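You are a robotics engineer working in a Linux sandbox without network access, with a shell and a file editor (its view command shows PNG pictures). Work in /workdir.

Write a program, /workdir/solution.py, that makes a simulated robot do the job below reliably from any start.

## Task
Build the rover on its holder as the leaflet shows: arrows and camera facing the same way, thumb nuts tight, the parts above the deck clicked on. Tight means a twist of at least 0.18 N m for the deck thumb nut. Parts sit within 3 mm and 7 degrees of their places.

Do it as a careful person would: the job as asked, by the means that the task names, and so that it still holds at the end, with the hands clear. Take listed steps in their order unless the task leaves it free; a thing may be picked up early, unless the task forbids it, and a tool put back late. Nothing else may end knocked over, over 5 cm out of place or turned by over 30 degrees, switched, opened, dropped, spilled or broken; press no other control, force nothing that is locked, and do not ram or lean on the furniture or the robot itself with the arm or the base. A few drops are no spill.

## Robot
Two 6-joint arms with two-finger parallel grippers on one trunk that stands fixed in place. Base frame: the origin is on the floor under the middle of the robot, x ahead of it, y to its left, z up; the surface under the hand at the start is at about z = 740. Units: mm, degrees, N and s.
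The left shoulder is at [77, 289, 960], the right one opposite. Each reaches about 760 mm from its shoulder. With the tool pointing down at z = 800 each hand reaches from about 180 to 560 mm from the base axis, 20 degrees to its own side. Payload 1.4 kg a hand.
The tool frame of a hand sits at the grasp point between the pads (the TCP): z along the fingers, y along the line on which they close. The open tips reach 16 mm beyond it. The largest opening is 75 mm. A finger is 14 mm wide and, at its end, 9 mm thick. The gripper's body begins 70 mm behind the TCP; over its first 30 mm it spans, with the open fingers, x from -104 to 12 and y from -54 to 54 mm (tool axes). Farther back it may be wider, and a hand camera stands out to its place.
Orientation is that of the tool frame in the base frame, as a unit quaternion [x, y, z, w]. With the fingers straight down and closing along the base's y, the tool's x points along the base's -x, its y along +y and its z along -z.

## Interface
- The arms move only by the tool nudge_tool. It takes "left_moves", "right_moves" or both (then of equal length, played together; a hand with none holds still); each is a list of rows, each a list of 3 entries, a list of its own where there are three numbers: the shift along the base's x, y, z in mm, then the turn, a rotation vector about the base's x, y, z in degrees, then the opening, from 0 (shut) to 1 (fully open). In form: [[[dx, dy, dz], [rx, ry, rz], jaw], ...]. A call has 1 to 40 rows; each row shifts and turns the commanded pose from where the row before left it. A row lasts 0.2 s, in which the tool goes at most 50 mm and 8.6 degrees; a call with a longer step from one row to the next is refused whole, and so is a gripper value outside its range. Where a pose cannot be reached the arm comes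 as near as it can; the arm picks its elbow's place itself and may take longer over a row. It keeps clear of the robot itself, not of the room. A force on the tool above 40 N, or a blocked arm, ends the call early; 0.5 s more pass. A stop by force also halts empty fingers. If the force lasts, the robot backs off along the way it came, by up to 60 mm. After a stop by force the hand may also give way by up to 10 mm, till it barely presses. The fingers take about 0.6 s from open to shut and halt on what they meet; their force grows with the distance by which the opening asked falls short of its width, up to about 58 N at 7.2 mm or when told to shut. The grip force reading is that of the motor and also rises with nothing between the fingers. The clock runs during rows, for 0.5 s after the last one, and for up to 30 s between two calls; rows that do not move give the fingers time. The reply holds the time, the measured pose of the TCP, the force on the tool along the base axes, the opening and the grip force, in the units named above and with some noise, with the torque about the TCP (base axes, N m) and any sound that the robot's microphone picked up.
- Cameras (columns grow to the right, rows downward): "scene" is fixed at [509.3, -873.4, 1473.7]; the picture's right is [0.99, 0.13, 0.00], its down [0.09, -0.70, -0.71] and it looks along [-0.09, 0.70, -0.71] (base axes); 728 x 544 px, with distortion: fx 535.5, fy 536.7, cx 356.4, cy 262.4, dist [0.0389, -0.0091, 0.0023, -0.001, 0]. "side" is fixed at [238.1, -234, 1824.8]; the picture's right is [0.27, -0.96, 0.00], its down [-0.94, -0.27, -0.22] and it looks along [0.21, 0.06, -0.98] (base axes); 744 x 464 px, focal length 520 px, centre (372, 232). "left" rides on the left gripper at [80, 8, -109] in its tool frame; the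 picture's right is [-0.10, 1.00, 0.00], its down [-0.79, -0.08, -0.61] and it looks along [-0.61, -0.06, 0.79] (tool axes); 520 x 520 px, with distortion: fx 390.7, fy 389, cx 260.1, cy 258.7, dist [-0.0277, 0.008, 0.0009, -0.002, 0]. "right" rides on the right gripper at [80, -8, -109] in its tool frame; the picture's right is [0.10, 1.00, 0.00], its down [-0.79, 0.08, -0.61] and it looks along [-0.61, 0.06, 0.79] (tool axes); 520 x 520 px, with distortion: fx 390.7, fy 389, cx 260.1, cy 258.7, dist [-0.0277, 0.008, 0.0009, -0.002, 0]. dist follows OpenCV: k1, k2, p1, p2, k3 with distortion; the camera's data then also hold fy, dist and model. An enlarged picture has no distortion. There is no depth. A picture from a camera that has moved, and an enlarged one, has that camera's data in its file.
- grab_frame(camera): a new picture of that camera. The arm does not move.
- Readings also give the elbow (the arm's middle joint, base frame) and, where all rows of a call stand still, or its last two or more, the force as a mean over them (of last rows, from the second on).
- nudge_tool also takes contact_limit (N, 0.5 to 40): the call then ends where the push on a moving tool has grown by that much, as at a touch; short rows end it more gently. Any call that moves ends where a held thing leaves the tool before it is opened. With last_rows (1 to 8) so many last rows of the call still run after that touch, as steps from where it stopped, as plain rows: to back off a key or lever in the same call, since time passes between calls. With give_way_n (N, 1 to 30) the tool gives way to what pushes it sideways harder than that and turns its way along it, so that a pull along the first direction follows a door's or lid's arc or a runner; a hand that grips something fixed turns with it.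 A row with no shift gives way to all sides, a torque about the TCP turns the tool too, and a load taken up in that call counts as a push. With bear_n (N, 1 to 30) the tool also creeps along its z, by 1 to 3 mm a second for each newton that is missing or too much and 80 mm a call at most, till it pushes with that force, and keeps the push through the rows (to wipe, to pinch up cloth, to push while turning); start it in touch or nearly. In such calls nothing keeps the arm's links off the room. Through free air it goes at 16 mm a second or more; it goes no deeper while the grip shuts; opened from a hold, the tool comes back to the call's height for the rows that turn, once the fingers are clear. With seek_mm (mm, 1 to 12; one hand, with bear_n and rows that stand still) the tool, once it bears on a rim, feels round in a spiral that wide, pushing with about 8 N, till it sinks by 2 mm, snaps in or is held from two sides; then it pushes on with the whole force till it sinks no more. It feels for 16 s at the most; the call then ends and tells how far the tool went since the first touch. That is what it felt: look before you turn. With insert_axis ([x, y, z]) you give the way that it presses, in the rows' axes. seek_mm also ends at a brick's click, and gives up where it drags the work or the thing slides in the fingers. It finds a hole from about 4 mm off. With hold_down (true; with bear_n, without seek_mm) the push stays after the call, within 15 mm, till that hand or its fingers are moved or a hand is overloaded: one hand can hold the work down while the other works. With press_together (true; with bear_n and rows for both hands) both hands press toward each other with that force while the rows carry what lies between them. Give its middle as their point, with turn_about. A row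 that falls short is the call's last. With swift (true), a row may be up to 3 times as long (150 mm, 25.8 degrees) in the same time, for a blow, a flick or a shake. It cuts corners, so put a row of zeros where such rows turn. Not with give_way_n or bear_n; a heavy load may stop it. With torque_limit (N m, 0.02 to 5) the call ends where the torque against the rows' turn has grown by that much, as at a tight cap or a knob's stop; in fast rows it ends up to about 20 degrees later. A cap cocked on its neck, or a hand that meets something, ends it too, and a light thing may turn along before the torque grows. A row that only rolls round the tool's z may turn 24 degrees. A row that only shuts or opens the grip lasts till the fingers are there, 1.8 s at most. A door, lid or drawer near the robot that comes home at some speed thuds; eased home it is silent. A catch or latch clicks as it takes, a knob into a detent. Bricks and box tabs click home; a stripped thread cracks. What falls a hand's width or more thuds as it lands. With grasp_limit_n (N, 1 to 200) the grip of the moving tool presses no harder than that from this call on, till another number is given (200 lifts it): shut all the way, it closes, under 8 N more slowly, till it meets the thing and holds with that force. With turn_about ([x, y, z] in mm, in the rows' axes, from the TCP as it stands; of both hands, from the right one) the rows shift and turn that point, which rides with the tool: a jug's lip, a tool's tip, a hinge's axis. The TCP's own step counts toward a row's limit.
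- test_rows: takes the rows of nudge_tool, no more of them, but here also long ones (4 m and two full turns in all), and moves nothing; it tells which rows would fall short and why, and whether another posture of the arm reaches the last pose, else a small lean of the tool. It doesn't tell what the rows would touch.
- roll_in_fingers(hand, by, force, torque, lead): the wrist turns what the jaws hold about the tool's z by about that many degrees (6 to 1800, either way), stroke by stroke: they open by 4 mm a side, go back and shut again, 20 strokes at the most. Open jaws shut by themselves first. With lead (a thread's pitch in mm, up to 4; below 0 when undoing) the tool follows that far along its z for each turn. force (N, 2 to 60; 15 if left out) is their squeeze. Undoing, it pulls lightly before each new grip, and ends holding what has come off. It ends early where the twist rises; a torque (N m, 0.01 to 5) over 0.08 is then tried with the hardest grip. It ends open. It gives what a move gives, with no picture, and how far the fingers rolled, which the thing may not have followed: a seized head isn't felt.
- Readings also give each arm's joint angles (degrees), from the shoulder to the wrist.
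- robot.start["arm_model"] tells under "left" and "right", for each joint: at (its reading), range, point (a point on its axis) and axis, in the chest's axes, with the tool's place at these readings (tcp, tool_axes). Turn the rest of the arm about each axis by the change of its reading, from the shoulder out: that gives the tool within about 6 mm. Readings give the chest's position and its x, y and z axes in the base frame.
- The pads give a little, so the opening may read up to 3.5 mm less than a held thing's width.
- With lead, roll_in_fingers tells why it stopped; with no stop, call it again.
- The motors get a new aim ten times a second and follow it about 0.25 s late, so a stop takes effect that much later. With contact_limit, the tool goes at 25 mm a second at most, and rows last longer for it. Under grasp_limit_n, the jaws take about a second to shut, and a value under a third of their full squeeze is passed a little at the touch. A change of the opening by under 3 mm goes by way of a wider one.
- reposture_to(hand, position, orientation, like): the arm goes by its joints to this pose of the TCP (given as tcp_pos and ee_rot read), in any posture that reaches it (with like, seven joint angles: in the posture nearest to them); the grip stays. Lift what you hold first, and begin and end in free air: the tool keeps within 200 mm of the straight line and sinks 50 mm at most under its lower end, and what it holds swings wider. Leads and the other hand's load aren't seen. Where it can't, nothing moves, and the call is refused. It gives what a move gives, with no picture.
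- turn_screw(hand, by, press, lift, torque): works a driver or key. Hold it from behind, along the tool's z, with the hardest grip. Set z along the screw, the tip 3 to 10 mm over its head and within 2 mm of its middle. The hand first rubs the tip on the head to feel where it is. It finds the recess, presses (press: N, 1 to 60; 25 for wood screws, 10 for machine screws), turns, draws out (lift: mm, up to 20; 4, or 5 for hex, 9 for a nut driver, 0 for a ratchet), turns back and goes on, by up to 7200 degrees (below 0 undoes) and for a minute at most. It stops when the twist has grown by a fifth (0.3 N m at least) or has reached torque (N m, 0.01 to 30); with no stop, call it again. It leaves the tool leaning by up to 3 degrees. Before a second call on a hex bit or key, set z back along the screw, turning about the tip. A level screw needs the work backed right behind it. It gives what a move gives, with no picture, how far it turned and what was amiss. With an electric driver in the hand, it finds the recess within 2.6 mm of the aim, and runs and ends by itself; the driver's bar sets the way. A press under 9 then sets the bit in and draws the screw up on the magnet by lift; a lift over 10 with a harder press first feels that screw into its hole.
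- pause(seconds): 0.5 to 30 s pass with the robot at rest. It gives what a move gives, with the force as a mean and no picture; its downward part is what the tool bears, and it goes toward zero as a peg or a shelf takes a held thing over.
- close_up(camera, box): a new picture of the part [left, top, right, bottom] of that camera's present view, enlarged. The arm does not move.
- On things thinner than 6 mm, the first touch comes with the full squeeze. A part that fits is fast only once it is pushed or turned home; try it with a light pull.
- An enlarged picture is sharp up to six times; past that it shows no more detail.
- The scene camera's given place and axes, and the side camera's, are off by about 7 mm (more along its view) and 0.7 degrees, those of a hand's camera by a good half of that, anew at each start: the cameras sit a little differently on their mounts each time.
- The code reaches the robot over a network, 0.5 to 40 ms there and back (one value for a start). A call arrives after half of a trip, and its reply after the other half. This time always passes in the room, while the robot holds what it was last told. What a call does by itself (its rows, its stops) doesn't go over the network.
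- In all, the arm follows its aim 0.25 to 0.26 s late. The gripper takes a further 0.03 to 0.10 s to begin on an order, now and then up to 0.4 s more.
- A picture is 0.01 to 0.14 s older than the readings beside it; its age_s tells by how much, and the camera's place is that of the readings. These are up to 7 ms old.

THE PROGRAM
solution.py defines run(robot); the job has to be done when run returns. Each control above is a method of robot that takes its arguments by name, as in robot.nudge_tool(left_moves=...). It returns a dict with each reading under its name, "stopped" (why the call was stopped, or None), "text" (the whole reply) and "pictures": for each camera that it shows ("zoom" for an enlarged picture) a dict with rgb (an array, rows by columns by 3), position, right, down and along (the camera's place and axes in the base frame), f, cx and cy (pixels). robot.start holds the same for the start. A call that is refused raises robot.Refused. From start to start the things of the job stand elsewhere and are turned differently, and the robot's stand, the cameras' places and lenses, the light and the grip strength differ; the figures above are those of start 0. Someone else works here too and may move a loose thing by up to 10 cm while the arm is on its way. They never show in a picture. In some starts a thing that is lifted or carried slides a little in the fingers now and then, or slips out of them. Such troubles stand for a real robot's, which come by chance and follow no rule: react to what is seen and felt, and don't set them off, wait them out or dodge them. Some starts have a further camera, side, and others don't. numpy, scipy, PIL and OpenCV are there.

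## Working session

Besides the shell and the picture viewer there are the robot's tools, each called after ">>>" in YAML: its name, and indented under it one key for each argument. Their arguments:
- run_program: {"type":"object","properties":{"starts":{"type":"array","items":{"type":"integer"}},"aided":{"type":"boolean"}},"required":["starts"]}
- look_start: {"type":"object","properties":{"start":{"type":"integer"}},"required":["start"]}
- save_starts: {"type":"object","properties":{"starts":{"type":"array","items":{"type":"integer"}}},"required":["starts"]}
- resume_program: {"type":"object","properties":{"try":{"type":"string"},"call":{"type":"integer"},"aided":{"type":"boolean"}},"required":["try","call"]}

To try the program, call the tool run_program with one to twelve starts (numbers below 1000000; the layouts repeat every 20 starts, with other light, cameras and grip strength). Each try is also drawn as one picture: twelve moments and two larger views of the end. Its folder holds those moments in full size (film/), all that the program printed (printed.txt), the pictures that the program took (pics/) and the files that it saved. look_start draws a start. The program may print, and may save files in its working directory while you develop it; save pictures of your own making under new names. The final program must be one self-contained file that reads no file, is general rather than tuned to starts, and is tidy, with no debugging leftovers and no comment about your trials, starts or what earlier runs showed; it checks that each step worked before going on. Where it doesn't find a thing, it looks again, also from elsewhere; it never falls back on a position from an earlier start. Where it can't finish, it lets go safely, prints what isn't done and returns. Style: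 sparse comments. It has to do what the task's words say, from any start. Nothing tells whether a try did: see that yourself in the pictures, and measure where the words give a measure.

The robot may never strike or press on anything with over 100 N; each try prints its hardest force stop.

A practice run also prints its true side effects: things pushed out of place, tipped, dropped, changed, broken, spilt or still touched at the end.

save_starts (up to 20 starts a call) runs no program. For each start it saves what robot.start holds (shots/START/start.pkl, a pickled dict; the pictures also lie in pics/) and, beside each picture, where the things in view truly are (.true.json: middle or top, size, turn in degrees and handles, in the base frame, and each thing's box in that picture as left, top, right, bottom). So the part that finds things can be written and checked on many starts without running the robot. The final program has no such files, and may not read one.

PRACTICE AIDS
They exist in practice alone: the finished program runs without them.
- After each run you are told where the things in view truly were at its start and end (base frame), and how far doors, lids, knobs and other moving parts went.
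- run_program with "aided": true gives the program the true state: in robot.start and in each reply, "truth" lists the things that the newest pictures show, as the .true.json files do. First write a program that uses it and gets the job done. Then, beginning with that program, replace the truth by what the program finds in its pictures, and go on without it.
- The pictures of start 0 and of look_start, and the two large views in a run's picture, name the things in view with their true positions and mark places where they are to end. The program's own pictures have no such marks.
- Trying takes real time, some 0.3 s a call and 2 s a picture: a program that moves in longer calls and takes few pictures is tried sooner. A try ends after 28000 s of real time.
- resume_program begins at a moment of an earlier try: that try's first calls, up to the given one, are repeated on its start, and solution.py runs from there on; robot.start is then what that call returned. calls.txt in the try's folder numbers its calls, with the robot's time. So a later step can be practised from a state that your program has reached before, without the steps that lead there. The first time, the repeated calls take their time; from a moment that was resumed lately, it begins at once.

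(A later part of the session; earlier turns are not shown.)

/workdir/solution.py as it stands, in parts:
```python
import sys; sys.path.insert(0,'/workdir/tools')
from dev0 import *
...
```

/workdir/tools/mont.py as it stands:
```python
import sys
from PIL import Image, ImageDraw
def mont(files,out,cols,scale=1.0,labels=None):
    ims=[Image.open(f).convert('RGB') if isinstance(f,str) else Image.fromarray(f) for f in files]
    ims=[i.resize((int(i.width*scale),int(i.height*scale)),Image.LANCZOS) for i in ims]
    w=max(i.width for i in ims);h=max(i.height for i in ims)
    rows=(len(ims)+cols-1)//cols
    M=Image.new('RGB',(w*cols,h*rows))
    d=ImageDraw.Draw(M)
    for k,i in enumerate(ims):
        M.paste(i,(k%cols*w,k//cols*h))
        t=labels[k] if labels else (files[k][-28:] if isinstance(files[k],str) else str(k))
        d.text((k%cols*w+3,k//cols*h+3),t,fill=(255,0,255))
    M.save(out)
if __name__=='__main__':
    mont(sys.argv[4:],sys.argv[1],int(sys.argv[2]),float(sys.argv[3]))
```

View /workdir/v/b.png

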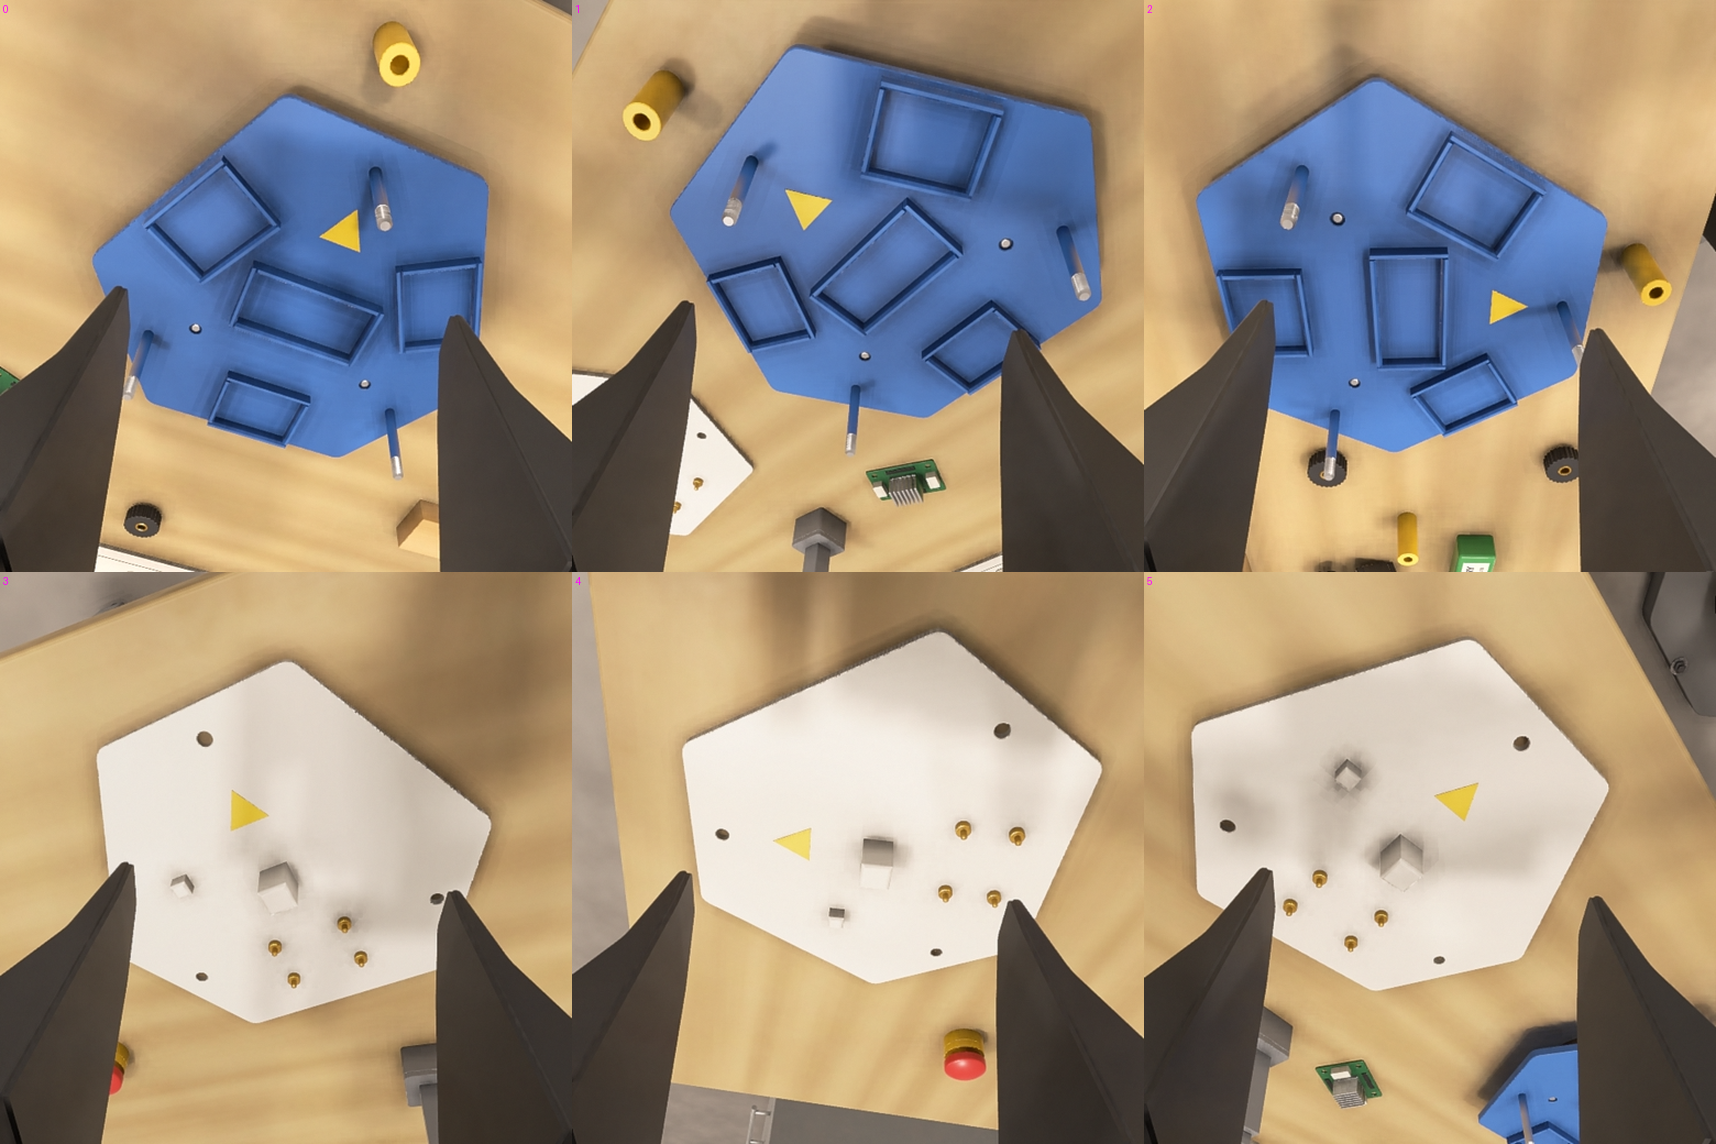

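View /workdir/v/c.png

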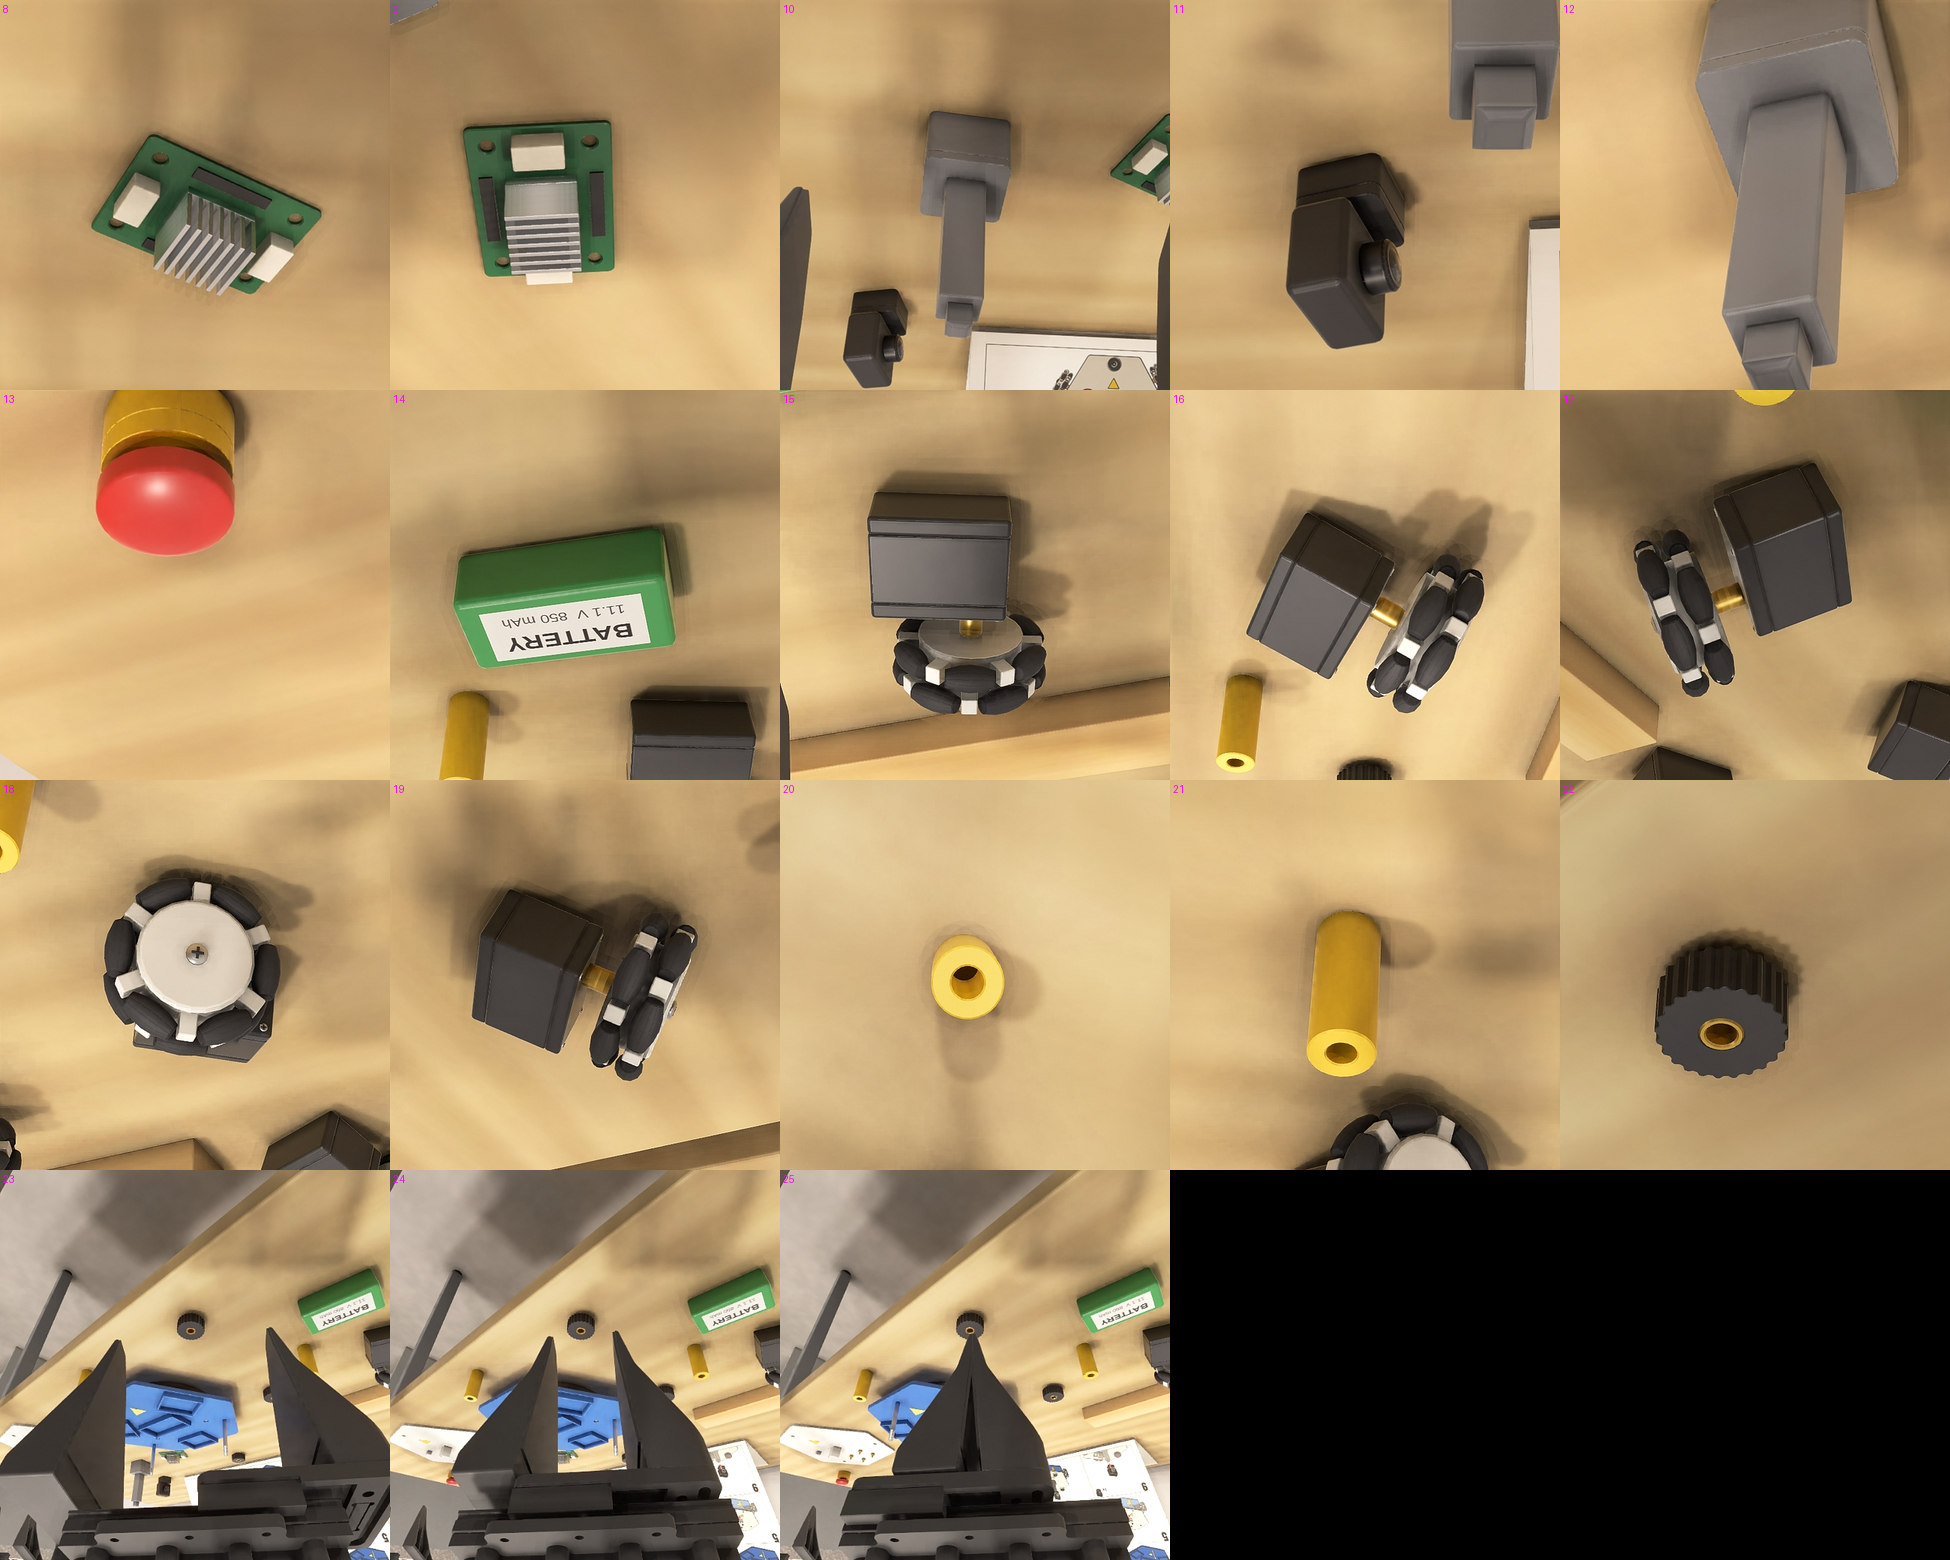

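```bash
cd /workdir; python3 - <<'E'
import sys,pickle; sys.path.insert(0,'tools')
import numpy as np,cv2
from mont import mont
P=pickle.load(open('runs/005_start1/log.pkl','rb'))['pics']
def rect(c,ctr,yaw,z,half=125,s=3.6):
    n=int(2*half*s); g=(np.arange(n)+.5)/s-half; X,Y=np.meshgrid(g,-g); a=np.radians(yaw)
    W=np.stack([ctr[0]+X*np.cos(a)-Y*np.sin(a),ctr[1]+X*np.sin(a)+Y*np.cos(a),0*X+z],-1)-c['position']
    u=W@c['right']/(W@c['along'])*c['f']+c['cx']-.5; v=W@c['down']/(W@c['along'])*c['f']+c['cy']-.5
    im=cv2.remap(c['rgb'],u.astype('f'),v.astype('f'),cv2.INTER_CUBIC)
    for k in range(-120,121,20):
        p=int((k+half)*s); cv2.line(im,(p,0),(p,8),(255,0,0),1); cv2.putText(im,str(k),(p-10,22),0,.4,(255,0,0)); cv2.line(im,(0,n-p),(8,n-p),(255,0,0),1); cv2.putText(im,str(k),(10,n-p+4),0,.4,(255,0,0))
    return im
mont([rect(P[0],(450,-130),-90,768),rect(P[1],(425,-425),-84,744)],'v/a.png',2)
E
```

```text
(no output)
```

View /workdir/v/a.png

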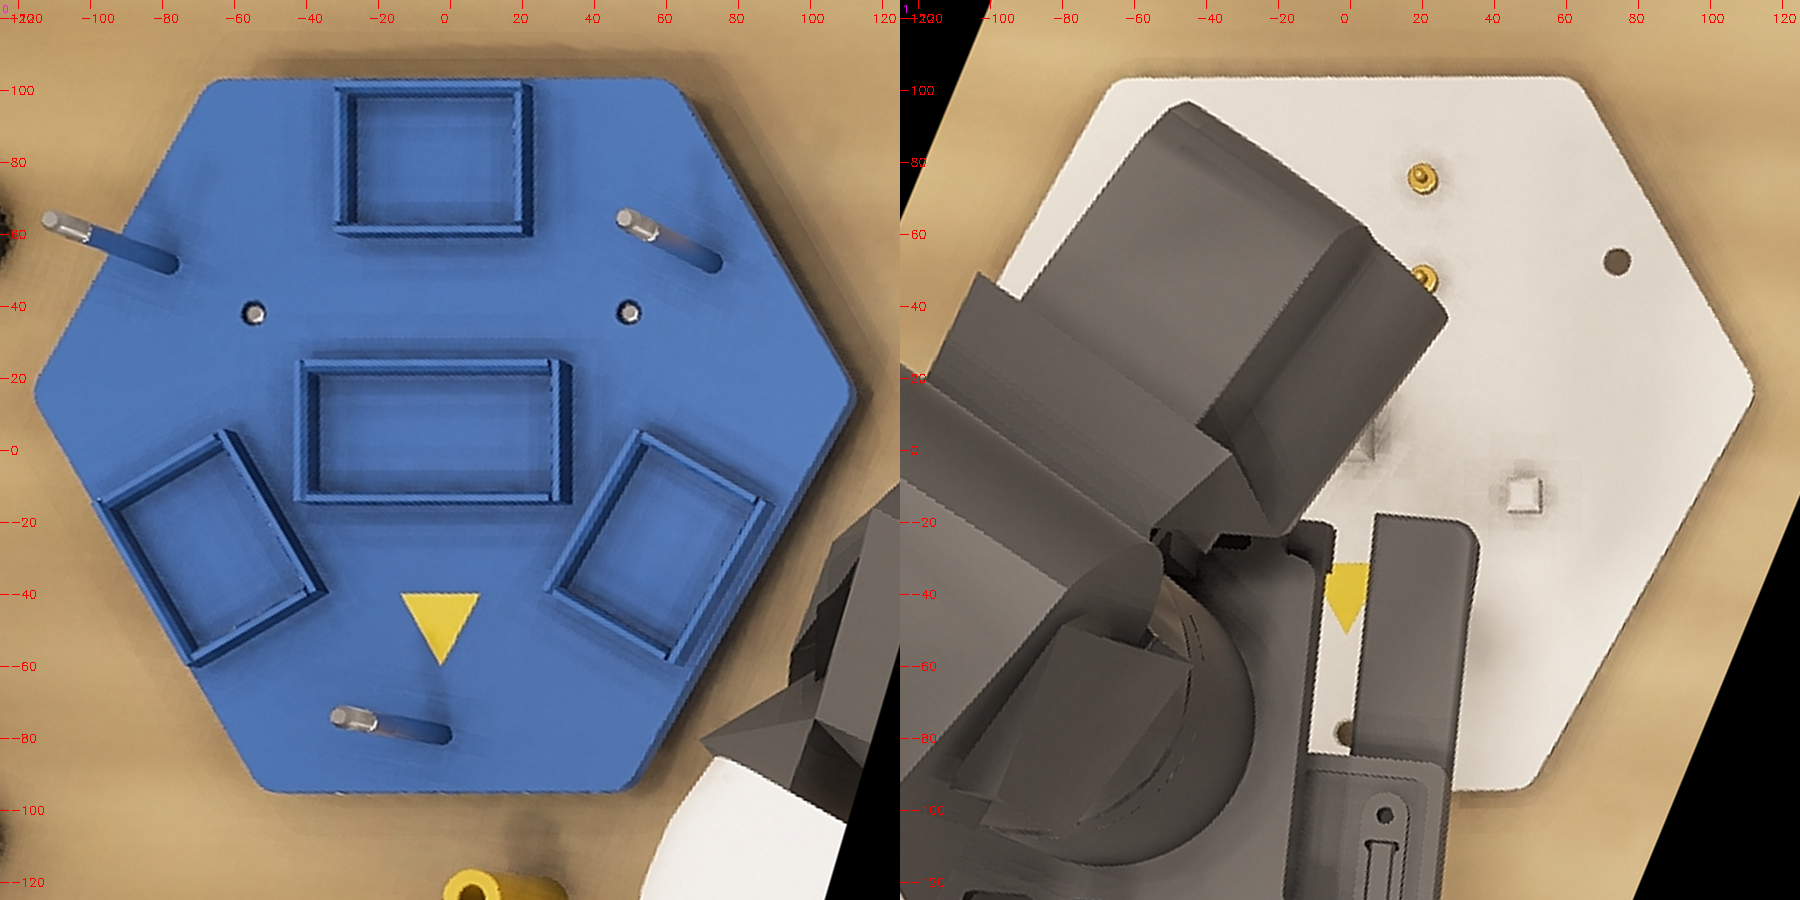

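```bash
cd /workdir; cat > src/10_base.py <<'E'
"""Builds the rover: finds the parts by fitting their shapes to camera pictures, then fits them in the leaflet's order."""
import itertools

import cv2
import numpy as np
from scipy.optimize import least_squares
from scipy.spatial import ConvexHull
from scipy.spatial.transform import Rotation

TABLE = 740.0
UP = np.array([0.0, 0.0, 1.0])
DEG = np.pi / 180


# ---------------------------------------------------------------- poses

def spin(axis, degrees):
    """Rotation matrices about a coordinate axis, for one angle or an array of them."""
    a = np.asarray(degrees, float) * DEG
    i, j = (axis + 1) % 3, (axis + 2) % 3
    R = np.zeros(a.shape + (3, 3))
    R[..., axis, axis] = 1
    R[..., i, i] = R[..., j, j] = np.cos(a)
    R[..., j, i] = np.sin(a)
    R[..., i, j] = -np.sin(a)
    return R


def pose(p=(0, 0, 0), R=np.eye(3)):
    p, R = np.asarray(p, float), np.asarray(R, float)
    T = np.zeros(np.broadcast_shapes(p.shape[:-1], R.shape[:-2]) + (4, 4))
    T[..., :3, :3], T[..., :3, 3], T[..., 3, 3] = R, p, 1
    return T


def flat(x, y, z, yaw=0.0):
    return pose((x, y, z), spin(2, yaw))


def inv(T):
    R = np.swapaxes(T[..., :3, :3], -1, -2)
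    return pose(-(R @ T[..., :3, 3:])[..., 0], R)


def apply(T, X):
    return np.asarray(X, float) @ np.swapaxes(T[..., :3, :3], -1, -2) + (T[:3, 3] if T.ndim == 2 else T[..., None, :3, 3])


def shifted(T, d):
    T = T.copy()
    T[..., :3, 3] += d
    return T


def twist_pose(v):
    """Pose from a shift in mm and a rotation vector in degrees."""
    v = np.asarray(v, float)
    return pose(v[..., :3], Rotation.from_rotvec(v[..., 3:] * DEG).as_matrix())


def pose_twist(T):
    return np.concatenate([T[..., :3, 3], Rotation.from_matrix(T[..., :3, :3]).as_rotvec() / DEG], -1)


def yaw_of(T):
    return np.arctan2(T[1, 0] - T[0, 1], T[0, 0] + T[1, 1]) / DEG


def angle(a, b):
    return np.arccos(np.clip(np.sum(unit(a) * unit(b), -1), -1, 1)) / DEG


def norm(v):
    return np.linalg.norm(v, axis=-1)


def unit(v):
    v = np.asarray(v, float)
    return v / np.maximum(norm(v), 1e-9)[..., None]


def wrap(a, period=360.0):
    return (a + period / 2) % period - period / 2


E
cat > src/20_shape.py <<'E'
# ---------------------------------------------------------------- shapes

class Solid:
    """A convex piece of one colour. Its edges are 'all' used, only the 'outline', or 'none'."""

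    def __init__(self, points, colour, edges='all'):
        hull = ConvexHull(np.asarray(points, float))
        self.points, self.colour, self.kind = hull.points[hull.vertices], colour, edges
        self.planes = np.unique(hull.equations.round(5), axis=0)
        face, side = np.nonzero(hull.neighbors > np.arange(len(hull.simplices))[:, None])
        a, b = hull.equations[face, :3], hull.equations[hull.neighbors[face, side], :3]
        ends = [hull.points[hull.simplices[face, (side + k) % 3]] for k in (1, 2)]
        bend = angle(a, b)
        keep = (bend > 0.3) & (edges != 'none')
        self.edges = np.stack(ends + [a, b], 1)[keep]
        self.sharp = (bend[keep] > 40) & (edges == 'all')

    def moved(self, T):
        return Solid(apply(T, self.points), self.colour, self.kind)


class Mark:
    """A closed line on a flat face: the rim of a hole or of a printed patch."""

    def __init__(self, points, colour, normal=UP):
        self.points, self.colour, self.normal = np.asarray(points, float), colour, np.asarray(normal, float)
        n = np.tile(self.normal, (len(self.points), 1))
        self.edges = np.stack([self.points, np.roll(self.points, -1, 0), n, n], 1)
        self.sharp = np.ones(len(n), bool)

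    def moved(self, T):
        return Mark(apply(T, self.points), self.colour, T[:3, :3] @ self.normal)


def ring(r, z, at=(0, 0), n=32):
    a = np.arange(n) * 2 * np.pi / n
    r = r / np.sqrt(np.cos(np.pi / n))
    return np.c_[at[0] + r * np.cos(a), at[1] + r * np.sin(a), np.full(n, float(z))]


def square(hx, hy, z, at=(0, 0)):
    return np.array([[at[0] + i * hx, at[1] + j * hy, z] for i, j in ((1, 1), (-1, 1), (-1, -1), (1, -1))], float)


def lathe(profile, colour, at=(0, 0), edges='all', n=32):
    return Solid(np.vstack([ring(r, z, at, n) for r, z in profile]), colour, edges)


def block(hx, hy, z0, z1, colour, at=(0, 0), round_=0.0, edges='all'):
    corners = np.vstack([square(hx - round_, hy - round_, z, at) for z in (z0 + round_, z1 - round_)])
    if round_:
        signs = np.sign(corners - corners.mean(0))
        steps = unit([s for s in itertools.product((0, 1), repeat=3) if any(s)])
        corners = (corners[:, None] + 1.04 * round_ * signs[:, None] * steps).reshape(-1, 3)
        corners = np.clip(corners, [at[0] - hx, at[1] - hy, z0], [at[0] + hx, at[1] + hy, z1])
    return Solid(corners, colour, 'outline' if round_ and edges == 'all' else edges)


class Shape:
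    """Solids and marks that move as one body."""

    def __init__(self, pieces):
        self.pieces = pieces
        self.solids = [p for p in pieces if isinstance(p, Solid)]
        self.edges = np.concatenate([p.edges for p in pieces])
        self.sharp = np.concatenate([p.sharp for p in pieces])
        owner = np.concatenate([np.full(len(p.edges), i) for i, p in enumerate(pieces)])
        self.middles = np.array([p.points.mean(0) for p in pieces])[owner]
        self.colours = np.array([p.colour for p in pieces])[owner]
        self.points = np.vstack([s.points for s in self.solids])
        self.centre = (self.points.min(0) + self.points.max(0)) / 2
        self.radius = norm(self.points - self.centre).max()
        self.balls = np.array([[*s.points.mean(0), norm(s.points - s.points.mean(0)).max()] for s in self.solids])

    def hides(self, eye, X, grow=-0.15):
        """Which of the points X lie behind or inside the body, seen from eye."""
        out = np.zeros(len(X), bool)
        rays = X - eye
        ways = unit(rays)
        for solid, ball in zip(self.solids, self.balls):
            to = ball[:3] - eye
            near = np.nonzero(~out & (to @ to - (ways @ to) ** 2 < (ball[3] + max(grow, 0)) ** 2))[0]
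            if len(near):
                slope = rays[near] @ solid.planes[:, :3].T
                slope[np.abs(slope) < 1e-9] = 1e-9
                t = -(solid.planes[:, :3] @ eye + solid.planes[:, 3] - grow) / slope
                enter = np.where(slope < 0, t, 0).max(1)
                out[near] = enter < np.where(slope > 0, t, 1).min(1).clip(max=1)
        return out

    def gap(self, X):
        """Roughly how far the points X are from the body; below zero inside it."""
        return np.min([(X @ s.planes[:, :3].T + s.planes[:, 3]).max(-1) for s in self.solids], 0)


E
cat > src/30_fit.py <<'E'
# ---------------------------------------------------------------- fitting shapes to pictures

class View:
    """An undistorted picture, the camera's pose, and the (shape, pose) pairs that may hide things in it."""

    def __init__(self, picture, T, blockers=()):
        self.rgb, self.T, self.blockers = picture['rgb'], T, list(blockers)
        self.f = np.array([picture['f'], picture.get('fy', picture['f'])], float)
        self.c = np.array([picture['cx'], picture['cy']]) - 0.5
        self.size = np.array(self.rgb.shape[1::-1])
        self.cache = {}

    def project(self, X):
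        C = apply(inv(self.T), X)
        return C[..., :2] / np.maximum(C[..., 2:], 1.0) * self.f + self.c

    def rays(self, uv):
        d = (np.asarray(uv, float) - self.c) / self.f
        return np.concatenate([d, np.ones(d.shape[:-1] + (1,))], -1) @ self.T[:3, :3].T

    def at_height(self, uv, z):
        d = self.rays(uv)
        return self.T[:3, 3] + d * ((z - self.T[2, 3]) / np.minimum(d[..., 2:], -1e-3))

    def scale(self, X):
        return self.f[0] / max(apply(inv(self.T), X)[2], 1.0)

    def inside(self, uv, margin=0):
        return np.all((uv >= margin) & (uv <= self.size - 1 - margin), -1)

    def hidden(self, X, blockers=(), grow=1.0):
        out = np.zeros(len(X), bool)
        for shape, T in self.blockers + list(blockers):
            back = inv(T)
            out |= shape.hides(apply(back, self.T[:3, 3]), apply(back, X), grow)
        return out

    def tones(self, blur):
        """The picture in a space where steps of hue count more than steps of shade."""
        if blur not in self.cache:
            t = np.log(cv2.GaussianBlur(self.rgb.astype(np.float32), (0, 0), blur) + 40)
            self.cache[blur] = t @ np.array([[0.4, 1.1, -0.8], [0.4, -1.1, -0.8], [0.2, 0, 1.6]], np.float32)
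        return self.cache[blur]

    def contrast(self, blur):
        """Edge strength from 0 to 1 in eight directions, widened by about blur pixels."""
        if ('edges', blur) not in self.cache:
            fine = max(0.8, blur / 3)
            t = self.tones(fine)
            gx, gy = (cv2.Sobel(t, cv2.CV_32F, *d, scale=fine / 3) for d in ((1, 0), (0, 1)))
            xx, xy, yy = (gx * gx).sum(2), (gx * gy).sum(2), (gy * gy).sum(2)
            maps = []
            for a in np.arange(8) * np.pi / 8:
                along = xx * np.cos(a) ** 2 + 2 * xy * np.cos(a) * np.sin(a) + yy * np.sin(a) ** 2
                m = (along / (along + 0.02)) * (along / (xx + yy + 1e-6)) ** 3
                m = cv2.dilate(m, cv2.getStructuringElement(cv2.MORPH_ELLIPSE, (int(blur) | 1,) * 2))
                maps.append(cv2.GaussianBlur(m, (0, 0), blur / 2))
            self.cache['edges', blur] = np.array(maps)
        return self.cache['edges', blur]


def look_up(image, uv):
    maps = uv.reshape(-1, 2).astype(np.float32)
    pad = -len(maps) % 256
    maps = np.vstack([maps, np.zeros((pad, 2), np.float32)]).reshape(-1, 256, 2)
    out = cv2.remap(image, maps, None, cv2.INTER_LINEAR, borderMode=cv2.BORDER_REPLICATE)
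    return out.reshape((-1,) + image.shape[2:])[:uv.size // 2].reshape(uv.shape[:-1] + image.shape[2:])


def edge_points(view, shape, T, count=300, blockers=(), margin=3):
    """Points on the visible edges: place in the shape, pixel, outward normal in the picture, colour."""
    eye = apply(inv(T), view.T[:3, 3])
    E = shape.edges
    front = np.einsum('ij,ikj->ik', eye - E[:, 0], E[:, 2:]) > 0
    use = np.nonzero((front[:, 0] != front[:, 1]) | (front.all(1) & shape.sharp))[0]
    ends = view.project(apply(T, E[use, :2].reshape(-1, 3))).reshape(-1, 2, 2)
    lengths = norm(np.diff(ends.clip(-100, view.size + 100), axis=1)[:, 0]) + 1e-6
    total = np.cumsum(lengths)
    s = np.arange(0.5, total[-1], max(2.0, total[-1] / (2 * count))) if len(use) else np.zeros(0)
    k = np.searchsorted(total, s)
    X = E[use[k], 1] + (E[use[k], 0] - E[use[k], 1]) * ((total[k] - s) / lengths[k])[:, None]
    uv = view.project(apply(T, X))
    keep = np.nonzero(view.inside(uv, margin))[0]
    keep = keep[~view.hidden(apply(T, X[keep]), blockers)]
    keep = keep[~shape.hides(eye, X[keep])]
    k, X, uv = k[keep], X[keep], uv[keep]
    normal = unit((ends[k, 1] - ends[k, 0])[:, ::-1] * [1, -1])
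    outward = np.sum(normal * (uv - view.project(apply(T, shape.middles[use[k]]))), 1)
    return X, uv, normal * np.where(outward < 0, -1, 1)[:, None], shape.colours[use[k]]


def find_edges(view, uv, normal, colours, reach):
    """The offset along each normal to the likeliest edge within reach, and how clear that edge is."""
    step = max(0.5, reach / 12)
    blur = 0.8 if step < 1.2 else 1.6
    s = np.arange(-int((reach + 2) / step), int((reach + 2) / step) + 1) * step
    line = uv[:, None] + s[:, None] * normal[:, None]
    side = normal[:, None, ::-1] * [1, -1]
    tones = view.tones(blur)
    change = sum(look_up(tones, line + k * side + normal[:, None] * blur) -
                 look_up(tones, line + k * side - normal[:, None] * blur) for k in (-2, 0, 2)) / 3
    g = norm(change)
    peak = np.zeros_like(g, bool)
    peak[:, 1:-1] = (g[:, 1:-1] >= g[:, :-2]) & (g[:, 1:-1] > g[:, 2:])
    clear = g * g / (g * g + 0.012) * peak * view.inside(line, 1)
    clear = clear * polarity(change, colours)
    best = np.argmax(clear * np.sqrt(g) * np.exp(-(s / reach) ** 2), 1).clip(1, len(s) - 2)
    a, b, c = (g[np.arange(len(g)), best + k] for k in (-1, 0, 1))
    fine = np.clip((a - c) / np.minimum(2 * (a - 2 * b + c), -1e-6), -0.5, 0.5)
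    return s[best] + fine * step, clear[np.arange(len(g)), best]


def polarity(change, colours):
    return 1.0


def pixel_slopes(view, T, X, normal):
    """How the points move along their normals as the pose twists (in its own axes)."""
    M = inv(view.T) @ T
    C = apply(M, X)
    n = normal * view.f
    d = (np.c_[n, -np.sum(n * C[:, :2], 1) / C[:, 2]] / C[:, 2:]) @ M[:3, :3]
    return np.c_[d, np.cross(X, d) * DEG]


class Fit:
    """A fitted pose, the pictures' information on it, and the share of its visible edges that were found."""

    def __init__(self, T, info, found, count):
        self.T, self.info, self.found, self.count = T, info, found, count


def refine(views, shape, T, prior, centre=None, reaches=(10, 6, 4, 3, 2.5), blockers=(), count=300):
    """Pull the shape's edges onto those in the views; prior is the information on a twist away from centre."""
    centre = T if centre is None else centre
    info, found, seen = np.zeros((6, 6)), 0.0, 0
    for reach in reaches:
        rows = []
        for view in views:
            X, uv, normal, colours = edge_points(view, shape, T, count, blockers)
            if len(X) > 5:
                offset, clear = find_edges(view, uv, normal, colours, reach)
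                rows.append(np.c_[pixel_slopes(view, T, X, normal), offset, clear, np.full(len(X), min(1, 40 / len(X)))])
        if not rows:
            return Fit(T, np.zeros((6, 6)), 0.0, 0)
        rows = np.vstack(rows)
        J, offset, clear, share = rows[:, :6], rows[:, 6], rows[:, 7], rows[:, 8]
        away, step = pose_twist(inv(centre) @ T), np.zeros(6)
        for width in np.array([1, 0.6, 0.4, 0.3]) * reach + 0.3:
            w = clear * share / (1 + ((offset - J @ step) / width) ** 2) ** 2 / (0.4 + 0.08 * reach) ** 2
            info = J.T @ (J * w[:, None])
            step = np.linalg.solve(info + prior, J.T @ (w * offset) - prior @ away)
        T = T @ twist_pose(step)
        found, seen = np.mean(np.minimum(2 * clear, 1) * (np.abs(offset - J @ step) < 1.5)), len(J)
    return Fit(T, info, found, seen)


def slide(view, shape, T, span, blockers=(), count=150):
    """The best shift of the shape across the picture within span pixels: (score, pixel shift)."""
    _, uv, normal, _ = edge_points(view, shape, T, count, blockers, margin=-span / 2)
    if len(uv) < 8:
        return 0.0, np.zeros(2)
    step = int(np.clip(span / 14, 1, 4))
    maps = view.contrast(2 * step)
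    which = np.round(np.arctan2(normal[:, 1], normal[:, 0]) * 8 / np.pi).astype(int) % 8
    g = np.arange(-int(span / step), int(span / step) + 1) * step
    u, v = (np.clip(uv[:, i, None].round().astype(int) + g, 0, view.size[i] - 1) for i in (0, 1))
    score = maps[which[:, None, None], v[:, :, None], u[:, None, :]].mean(0)
    score *= 1 - 0.1 * (g[:, None] ** 2 + g ** 2) / span ** 2
    j, i = np.unravel_index(np.argmax(score), score.shape)
    return float(score[j, i]), np.array([g[i], g[j]], float)


def information(T, shift, turn, axes=np.eye(3), about=None):
    """Prior on a twist of T, from the spreads of its shift (of the point about) and its turn along the given axes."""
    R = axes.T @ T[:3, :3]
    lever = np.zeros(3) if about is None else np.asarray(about, float)
    A = np.block([[R, R @ np.cross(lever, np.eye(3)) * DEG], [np.zeros((3, 3)), R]])
    A = A / np.r_[np.broadcast_to(shift, 3), np.broadcast_to(turn, 3)][:, None]
    return A.T @ A


E
cat > tools/build.sh <<'E'
#!/bin/bash
cd /workdir; cat src/*.py > lib.py
E
chmod +x tools/build.sh; tools/build.sh; python3 - <<'E'
import sys,pickle; sys.path.insert(0,'tools')
import numpy as np,cv2
from mont import mont
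P=pickle.load(open('runs/005_start1/log.pkl','rb'))['pics']
c=lambda i,x,y,w:cv2.resize(P[i]['rgb'][y:y+w,x:x+w],(560,560),interpolation=cv2.INTER_CUBIC)
mont([c(3,250,60,160),c(2,300,130,100),c(6,240,200,200),c(16,80,130,360),c(9,70,130,280),c(11,120,180,310)],'v/a.png',3)
E
```

```text
(no output)
```

View /workdir/v/a.png

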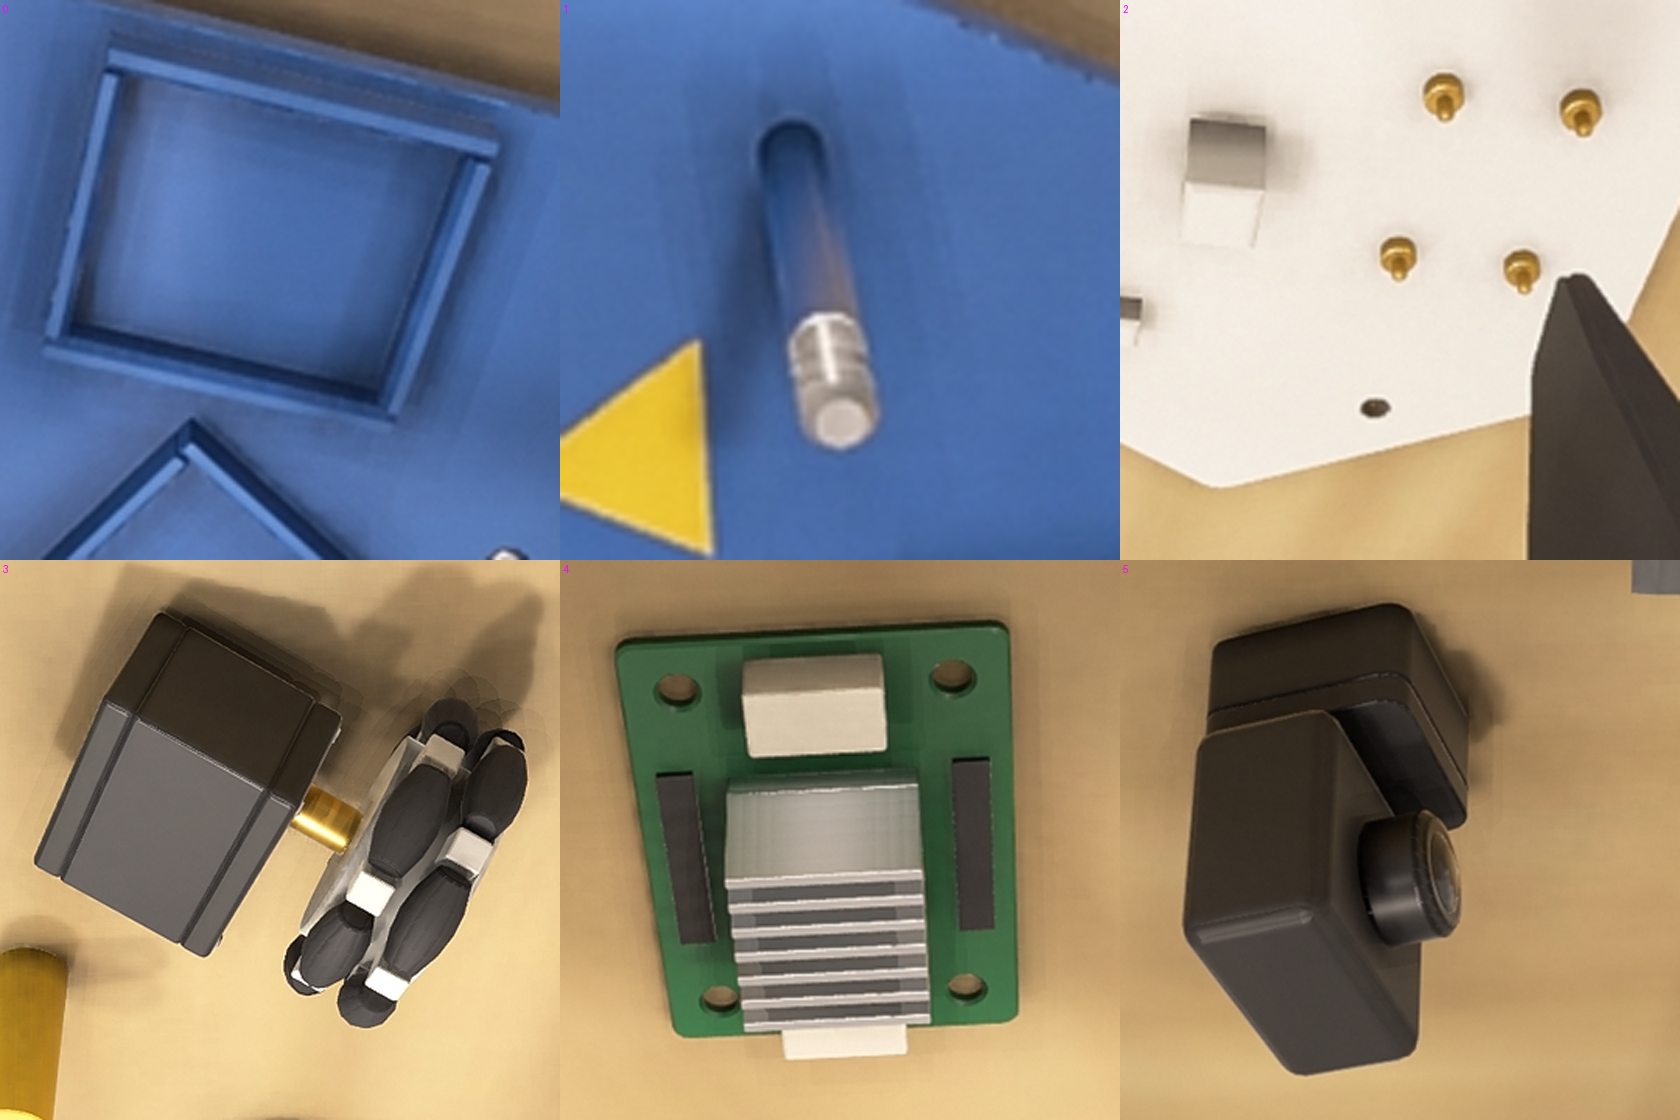

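```bash
cd /workdir; cat > tools/dv.py <<'E'
import sys,pickle; sys.path.insert(0,'/workdir'); sys.path.insert(0,'/workdir/tools')
from lib import *
from mont import mont
from scipy.spatial import cKDTree
np.set_printoptions(suppress=True,precision=2,linewidth=170)
def camT(c): 
    U,_,V=np.linalg.svd(np.c_[c['right'],c['down'],c['along']]); return pose(c['position'],U@V)
def overlay(view,items,scale=1,crop=True,count=900,pad=20):
    im=cv2.resize(view.rgb,None,fx=scale,fy=scale,interpolation=cv2.INTER_CUBIC); allp=[]
    for k,(sh,T) in enumerate(items):
        X,uv,n,c=edge_points(view,sh,T,count); allp.append(uv)
        for u,v in ((uv+.5)*scale-.5).round().astype(int): im[v,u]=[(255,0,255),(0,255,0),(255,0,0),(0,255,255)][k%4]
    p=np.vstack(allp)
    if crop and len(p):
        a=((p.min(0)-pad).clip(0)*scale).astype(int); b=((p.max(0)+pad)*scale).astype(int); im=im[a[1]:b[1],a[0]:b[0]]
    return im
def fitsize(im,n):
    s=n/max(im.shape[:2]); return cv2.resize(im,None,fx=s,fy=s,interpolation=cv2.INTER_AREA if s<1 else cv2.INTER_CUBIC)
def ov(view,items,n=600):
    uv=np.vstack([edge_points(view,sh,T,100)[1] for sh,T in items])
    if not len(uv): return fitsize(view.rgb,n)
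    s=min(6,n/(np.ptp(uv,axis=0).max()+40)); return overlay(view,items,s,count=500)[:n,:n]
def coarse(view,sh,T,span,yaws=(0,)):
    best=(-1,)
    for y in yaws:
        T1=T@flat(0,0,0,y); sc,d=slide(view,sh,T1,span)
        if sc>best[0]: best=(sc,T1,d)
    _,T1,d=best; c=apply(T1,sh.centre)
    return shifted(T1,view.T[:3,:3]@np.r_[d,0]/view.scale(c))
def bundle(make,par,free,views,Ts,priors,iters=4,reach=4,sig=2.0):
    par=dict(par); Ts=list(Ts); C=list(Ts); p0=dict(par)
    for it in range(iters):
        sh=make(par); shs=[make({**par,k:par[k]+0.1}) for k in free]
        n=len(free); H=np.zeros((n+6*len(views),)*2); g=np.zeros(len(H)); res=[]
        for i,v in enumerate(views):
            Ts[i]=refine([v],sh,Ts[i],priors[i],C[i],reaches=(reach,3)).T
            X,uv,nr,col=edge_points(v,sh,Ts[i],1200); off,cl=find_edges(v,uv,nr,col,reach)
            J=np.zeros((len(X),len(H))); J[:,n+6*i:n+6*i+6]=pixel_slopes(v,Ts[i],X,nr)
            for j,s2 in enumerate(shs):
                _,u2,n2,_=edge_points(v,s2,Ts[i],1500); d,k=cKDTree(np.c_[u2,n2*6]).query(np.c_[uv,nr*6])
                J[:,j]=np.where(d<2.5,np.sum((u2[k]-uv)*unit(nr+n2[k]),1),0)/0.1
            w=cl/(1+(off/(reach*.4))**2)**2*.3; H+=J.T@(J*w[:,None]); g+=J.T@(w*off)
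            H[n+6*i:n+6*i+6,n+6*i:n+6*i+6]+=priors[i]; g[n+6*i:n+6*i+6]-=priors[i]@pose_twist(inv(C[i])@Ts[i])
            res.append(np.median(np.abs(off)))
        H[:n,:n]+=np.eye(n)/sig**2; g[:n]-=np.array([par[k]-p0[k] for k in free])/sig**2
        x=np.linalg.solve(H,g)
        for j,k in enumerate(free): par[k]+=x[j]
        Ts=[T@twist_pose(x[n+6*i:n+6*i+6]) for i,T in enumerate(Ts)]
    sd=np.sqrt(np.diag(np.linalg.inv(H)))
    print(' '.join(f'{k}={par[k]:.2f}({sd[j]:.2f})' for j,k in enumerate(free)),'res',np.array(res))
    return par,Ts
def hexagon(a,b,r,z):
    P=[]
    for k in range(6):
        t0,t1=(90+60*k)*DEG,(150+60*k)*DEG; d=[a,b] if k%2==0 else [b,a]
        c=np.linalg.solve([[np.cos(t0),np.sin(t0)],[np.cos(t1),np.sin(t1)]],np.array(d)-r)
        P+=[[c[0]+r*np.cos(t),c[1]+r*np.sin(t),z] for t in np.linspace(t0,t1,4)]
    return np.array(P)
def pocket(hx,hy,cy,w,h,ch,turn):
    out=[]
    for k in range(4):
        a,b=(hx,hy) if k%2==0 else (hy,hx)
        pts=[[x,y,z] for x in(-a-w,a+w) for y,z in((b,0),(b+w,0),(b+w,h),(b+ch,h),(b,h-ch*1.5))]
        out.append(Solid(pts,'blue').moved(flat(0,0,0,turn)@flat(0,cy,0,90*k)))
    return out
def chassis(p):
    L=[Solid(np.vstack([hexagon(p['a'],198-p['a'],p['r'],z) for z in(0,-p['t'])]),'blue')]
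    for k in range(3):
        at=spin(2,270+120*k)[:2,0]*p['R']
        L.append(lathe([(p['sr'],0),(p['sr'],p['sh']-p['tl']),(p['tr'],p['sh'])],'steel',at,n=16))
        L+=pocket(p['dx'],p['dy'],p['dc'],p['w'],p['h'],p['ch'],120*k)
    L+=pocket(p['bx'],p['by'],p['bc'],p['w'],p['bh'],p['ch'],0)
    L.append(Mark([[-p['aw'],p['a0'],.1],[p['aw'],p['a0'],.1],[0,p['a1'],.1]],'yellow'))
    L+=[Mark(ring(p['pr'],0,(s*p['px'],p['py'])),'dark') for s in(-1,1)]
    return Shape(L)
CH=dict(a=95,r=6,t=4,R=88,sr=3,sh=55,tl=3,tr=2,dx=23.5,dy=18,dc=72.5,w=3,h=8,ch=1.2,bx=34,by=17,bc=-4,bh=8,aw=11,a0=-48,a1=-68,pr=3.4,px=52,py=30)
def deck(p):
    L=[Solid(np.vstack([hexagon(p['a'],198-p['a'],p['r'],z) for z in(0,-p['t'])]),'white')]
    for k in range(3): L.append(Mark(ring(p['hr'],0,spin(2,270+120*k)[:2,0]*p['R']),'dark'))
    L.append(Mark([[-p['aw'],p['a0'],.1],[p['aw'],p['a0'],.1],[0,p['a1'],.1]],'yellow'))
    for at,w,h,c in(((0,p['my']),p['mw'],p['mh'],p['mc']),((p['bx'],p['by']),p['bw'],p['bh'],p['bc'])):
        L.append(Solid(np.vstack([square(w,w,0,at),square(w,w,h-2*c,at),square(w-c,w-c,h,at)]),'white'))
    for i in(-1,1):
        for j in(-1,1):
            at=(i*p['px'],p['py']+j*p['pd'])
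            L+=[lathe([(p['sr'],0),(p['sr'],p['sh'])],'brass',at,n=16),lathe([(p['pr'],p['sh']),(p['pr'],p['ph']-1.5),(p['pr']-.7,p['ph'])],'brass',at,n=12)]
    return Shape(L)
DK=dict(a=95,r=6,t=4,R=88,hr=3.75,aw=11,a0=-40,a1=-60,my=0,mw=7,mh=23,mc=1,bx=50,by=-20,bw=4.5,bh=10,bc=1,px=22,py=53,pd=14,sr=4,sh=4,pr=1.6,ph=11)
E
cat > /tmp/a.py <<'E'
from dv import *
P=pickle.load(open('runs/005_start1/log.pkl','rb'))['pics']
ims=[]
for make,par,idx,T0 in((chassis,CH,[0,2,3,4],flat(450,-130,768,-90)@flat(0,4,0)),(deck,DK,[5,6,7],flat(425,-425,744,-84)@flat(0,4,0))):
    V=[View(P[i],camT(P[i])) for i in idx]; sh=make(par); Ts=[];pr=[]
    for v in V:
        T=coarse(v,sh,T0,70,(-4,-2,0,2,4)); pr.append(information(T,30,5 if v.f[0]<1500 else .7))
        F=refine([v],sh,T,pr[-1],reaches=(16,12,10,6,4,3)); Ts.append(F.T); print(F.found,pose_twist(inv(v.T)@T0@inv(F.T)@v.T))
    par,Ts=bundle(make,par,[k for k in par if k not in('t',)],V,Ts,pr,iters=5)
    ims+=[ov(v,[(make(par),T)],800) for v,T in list(zip(V,Ts))[-2:]]
mont(ims,'v/a.png',2)
E
time PYTHONPATH=tools python3 /tmp/a.py
```

```text
Traceback (most recent call last):
  File "/tmp/a.py", line 1, in <module>
    from dv import *
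  File "/workdir/tools/dv.py", line 2, in <module>
    from lib import *
  File "/workdir/lib.py", line 4, in <module>
    import cv2
ModuleNotFoundError: No module named 'cv2'

real	0m0.103s
user	0m0.089s
sys	0m0.012s
```

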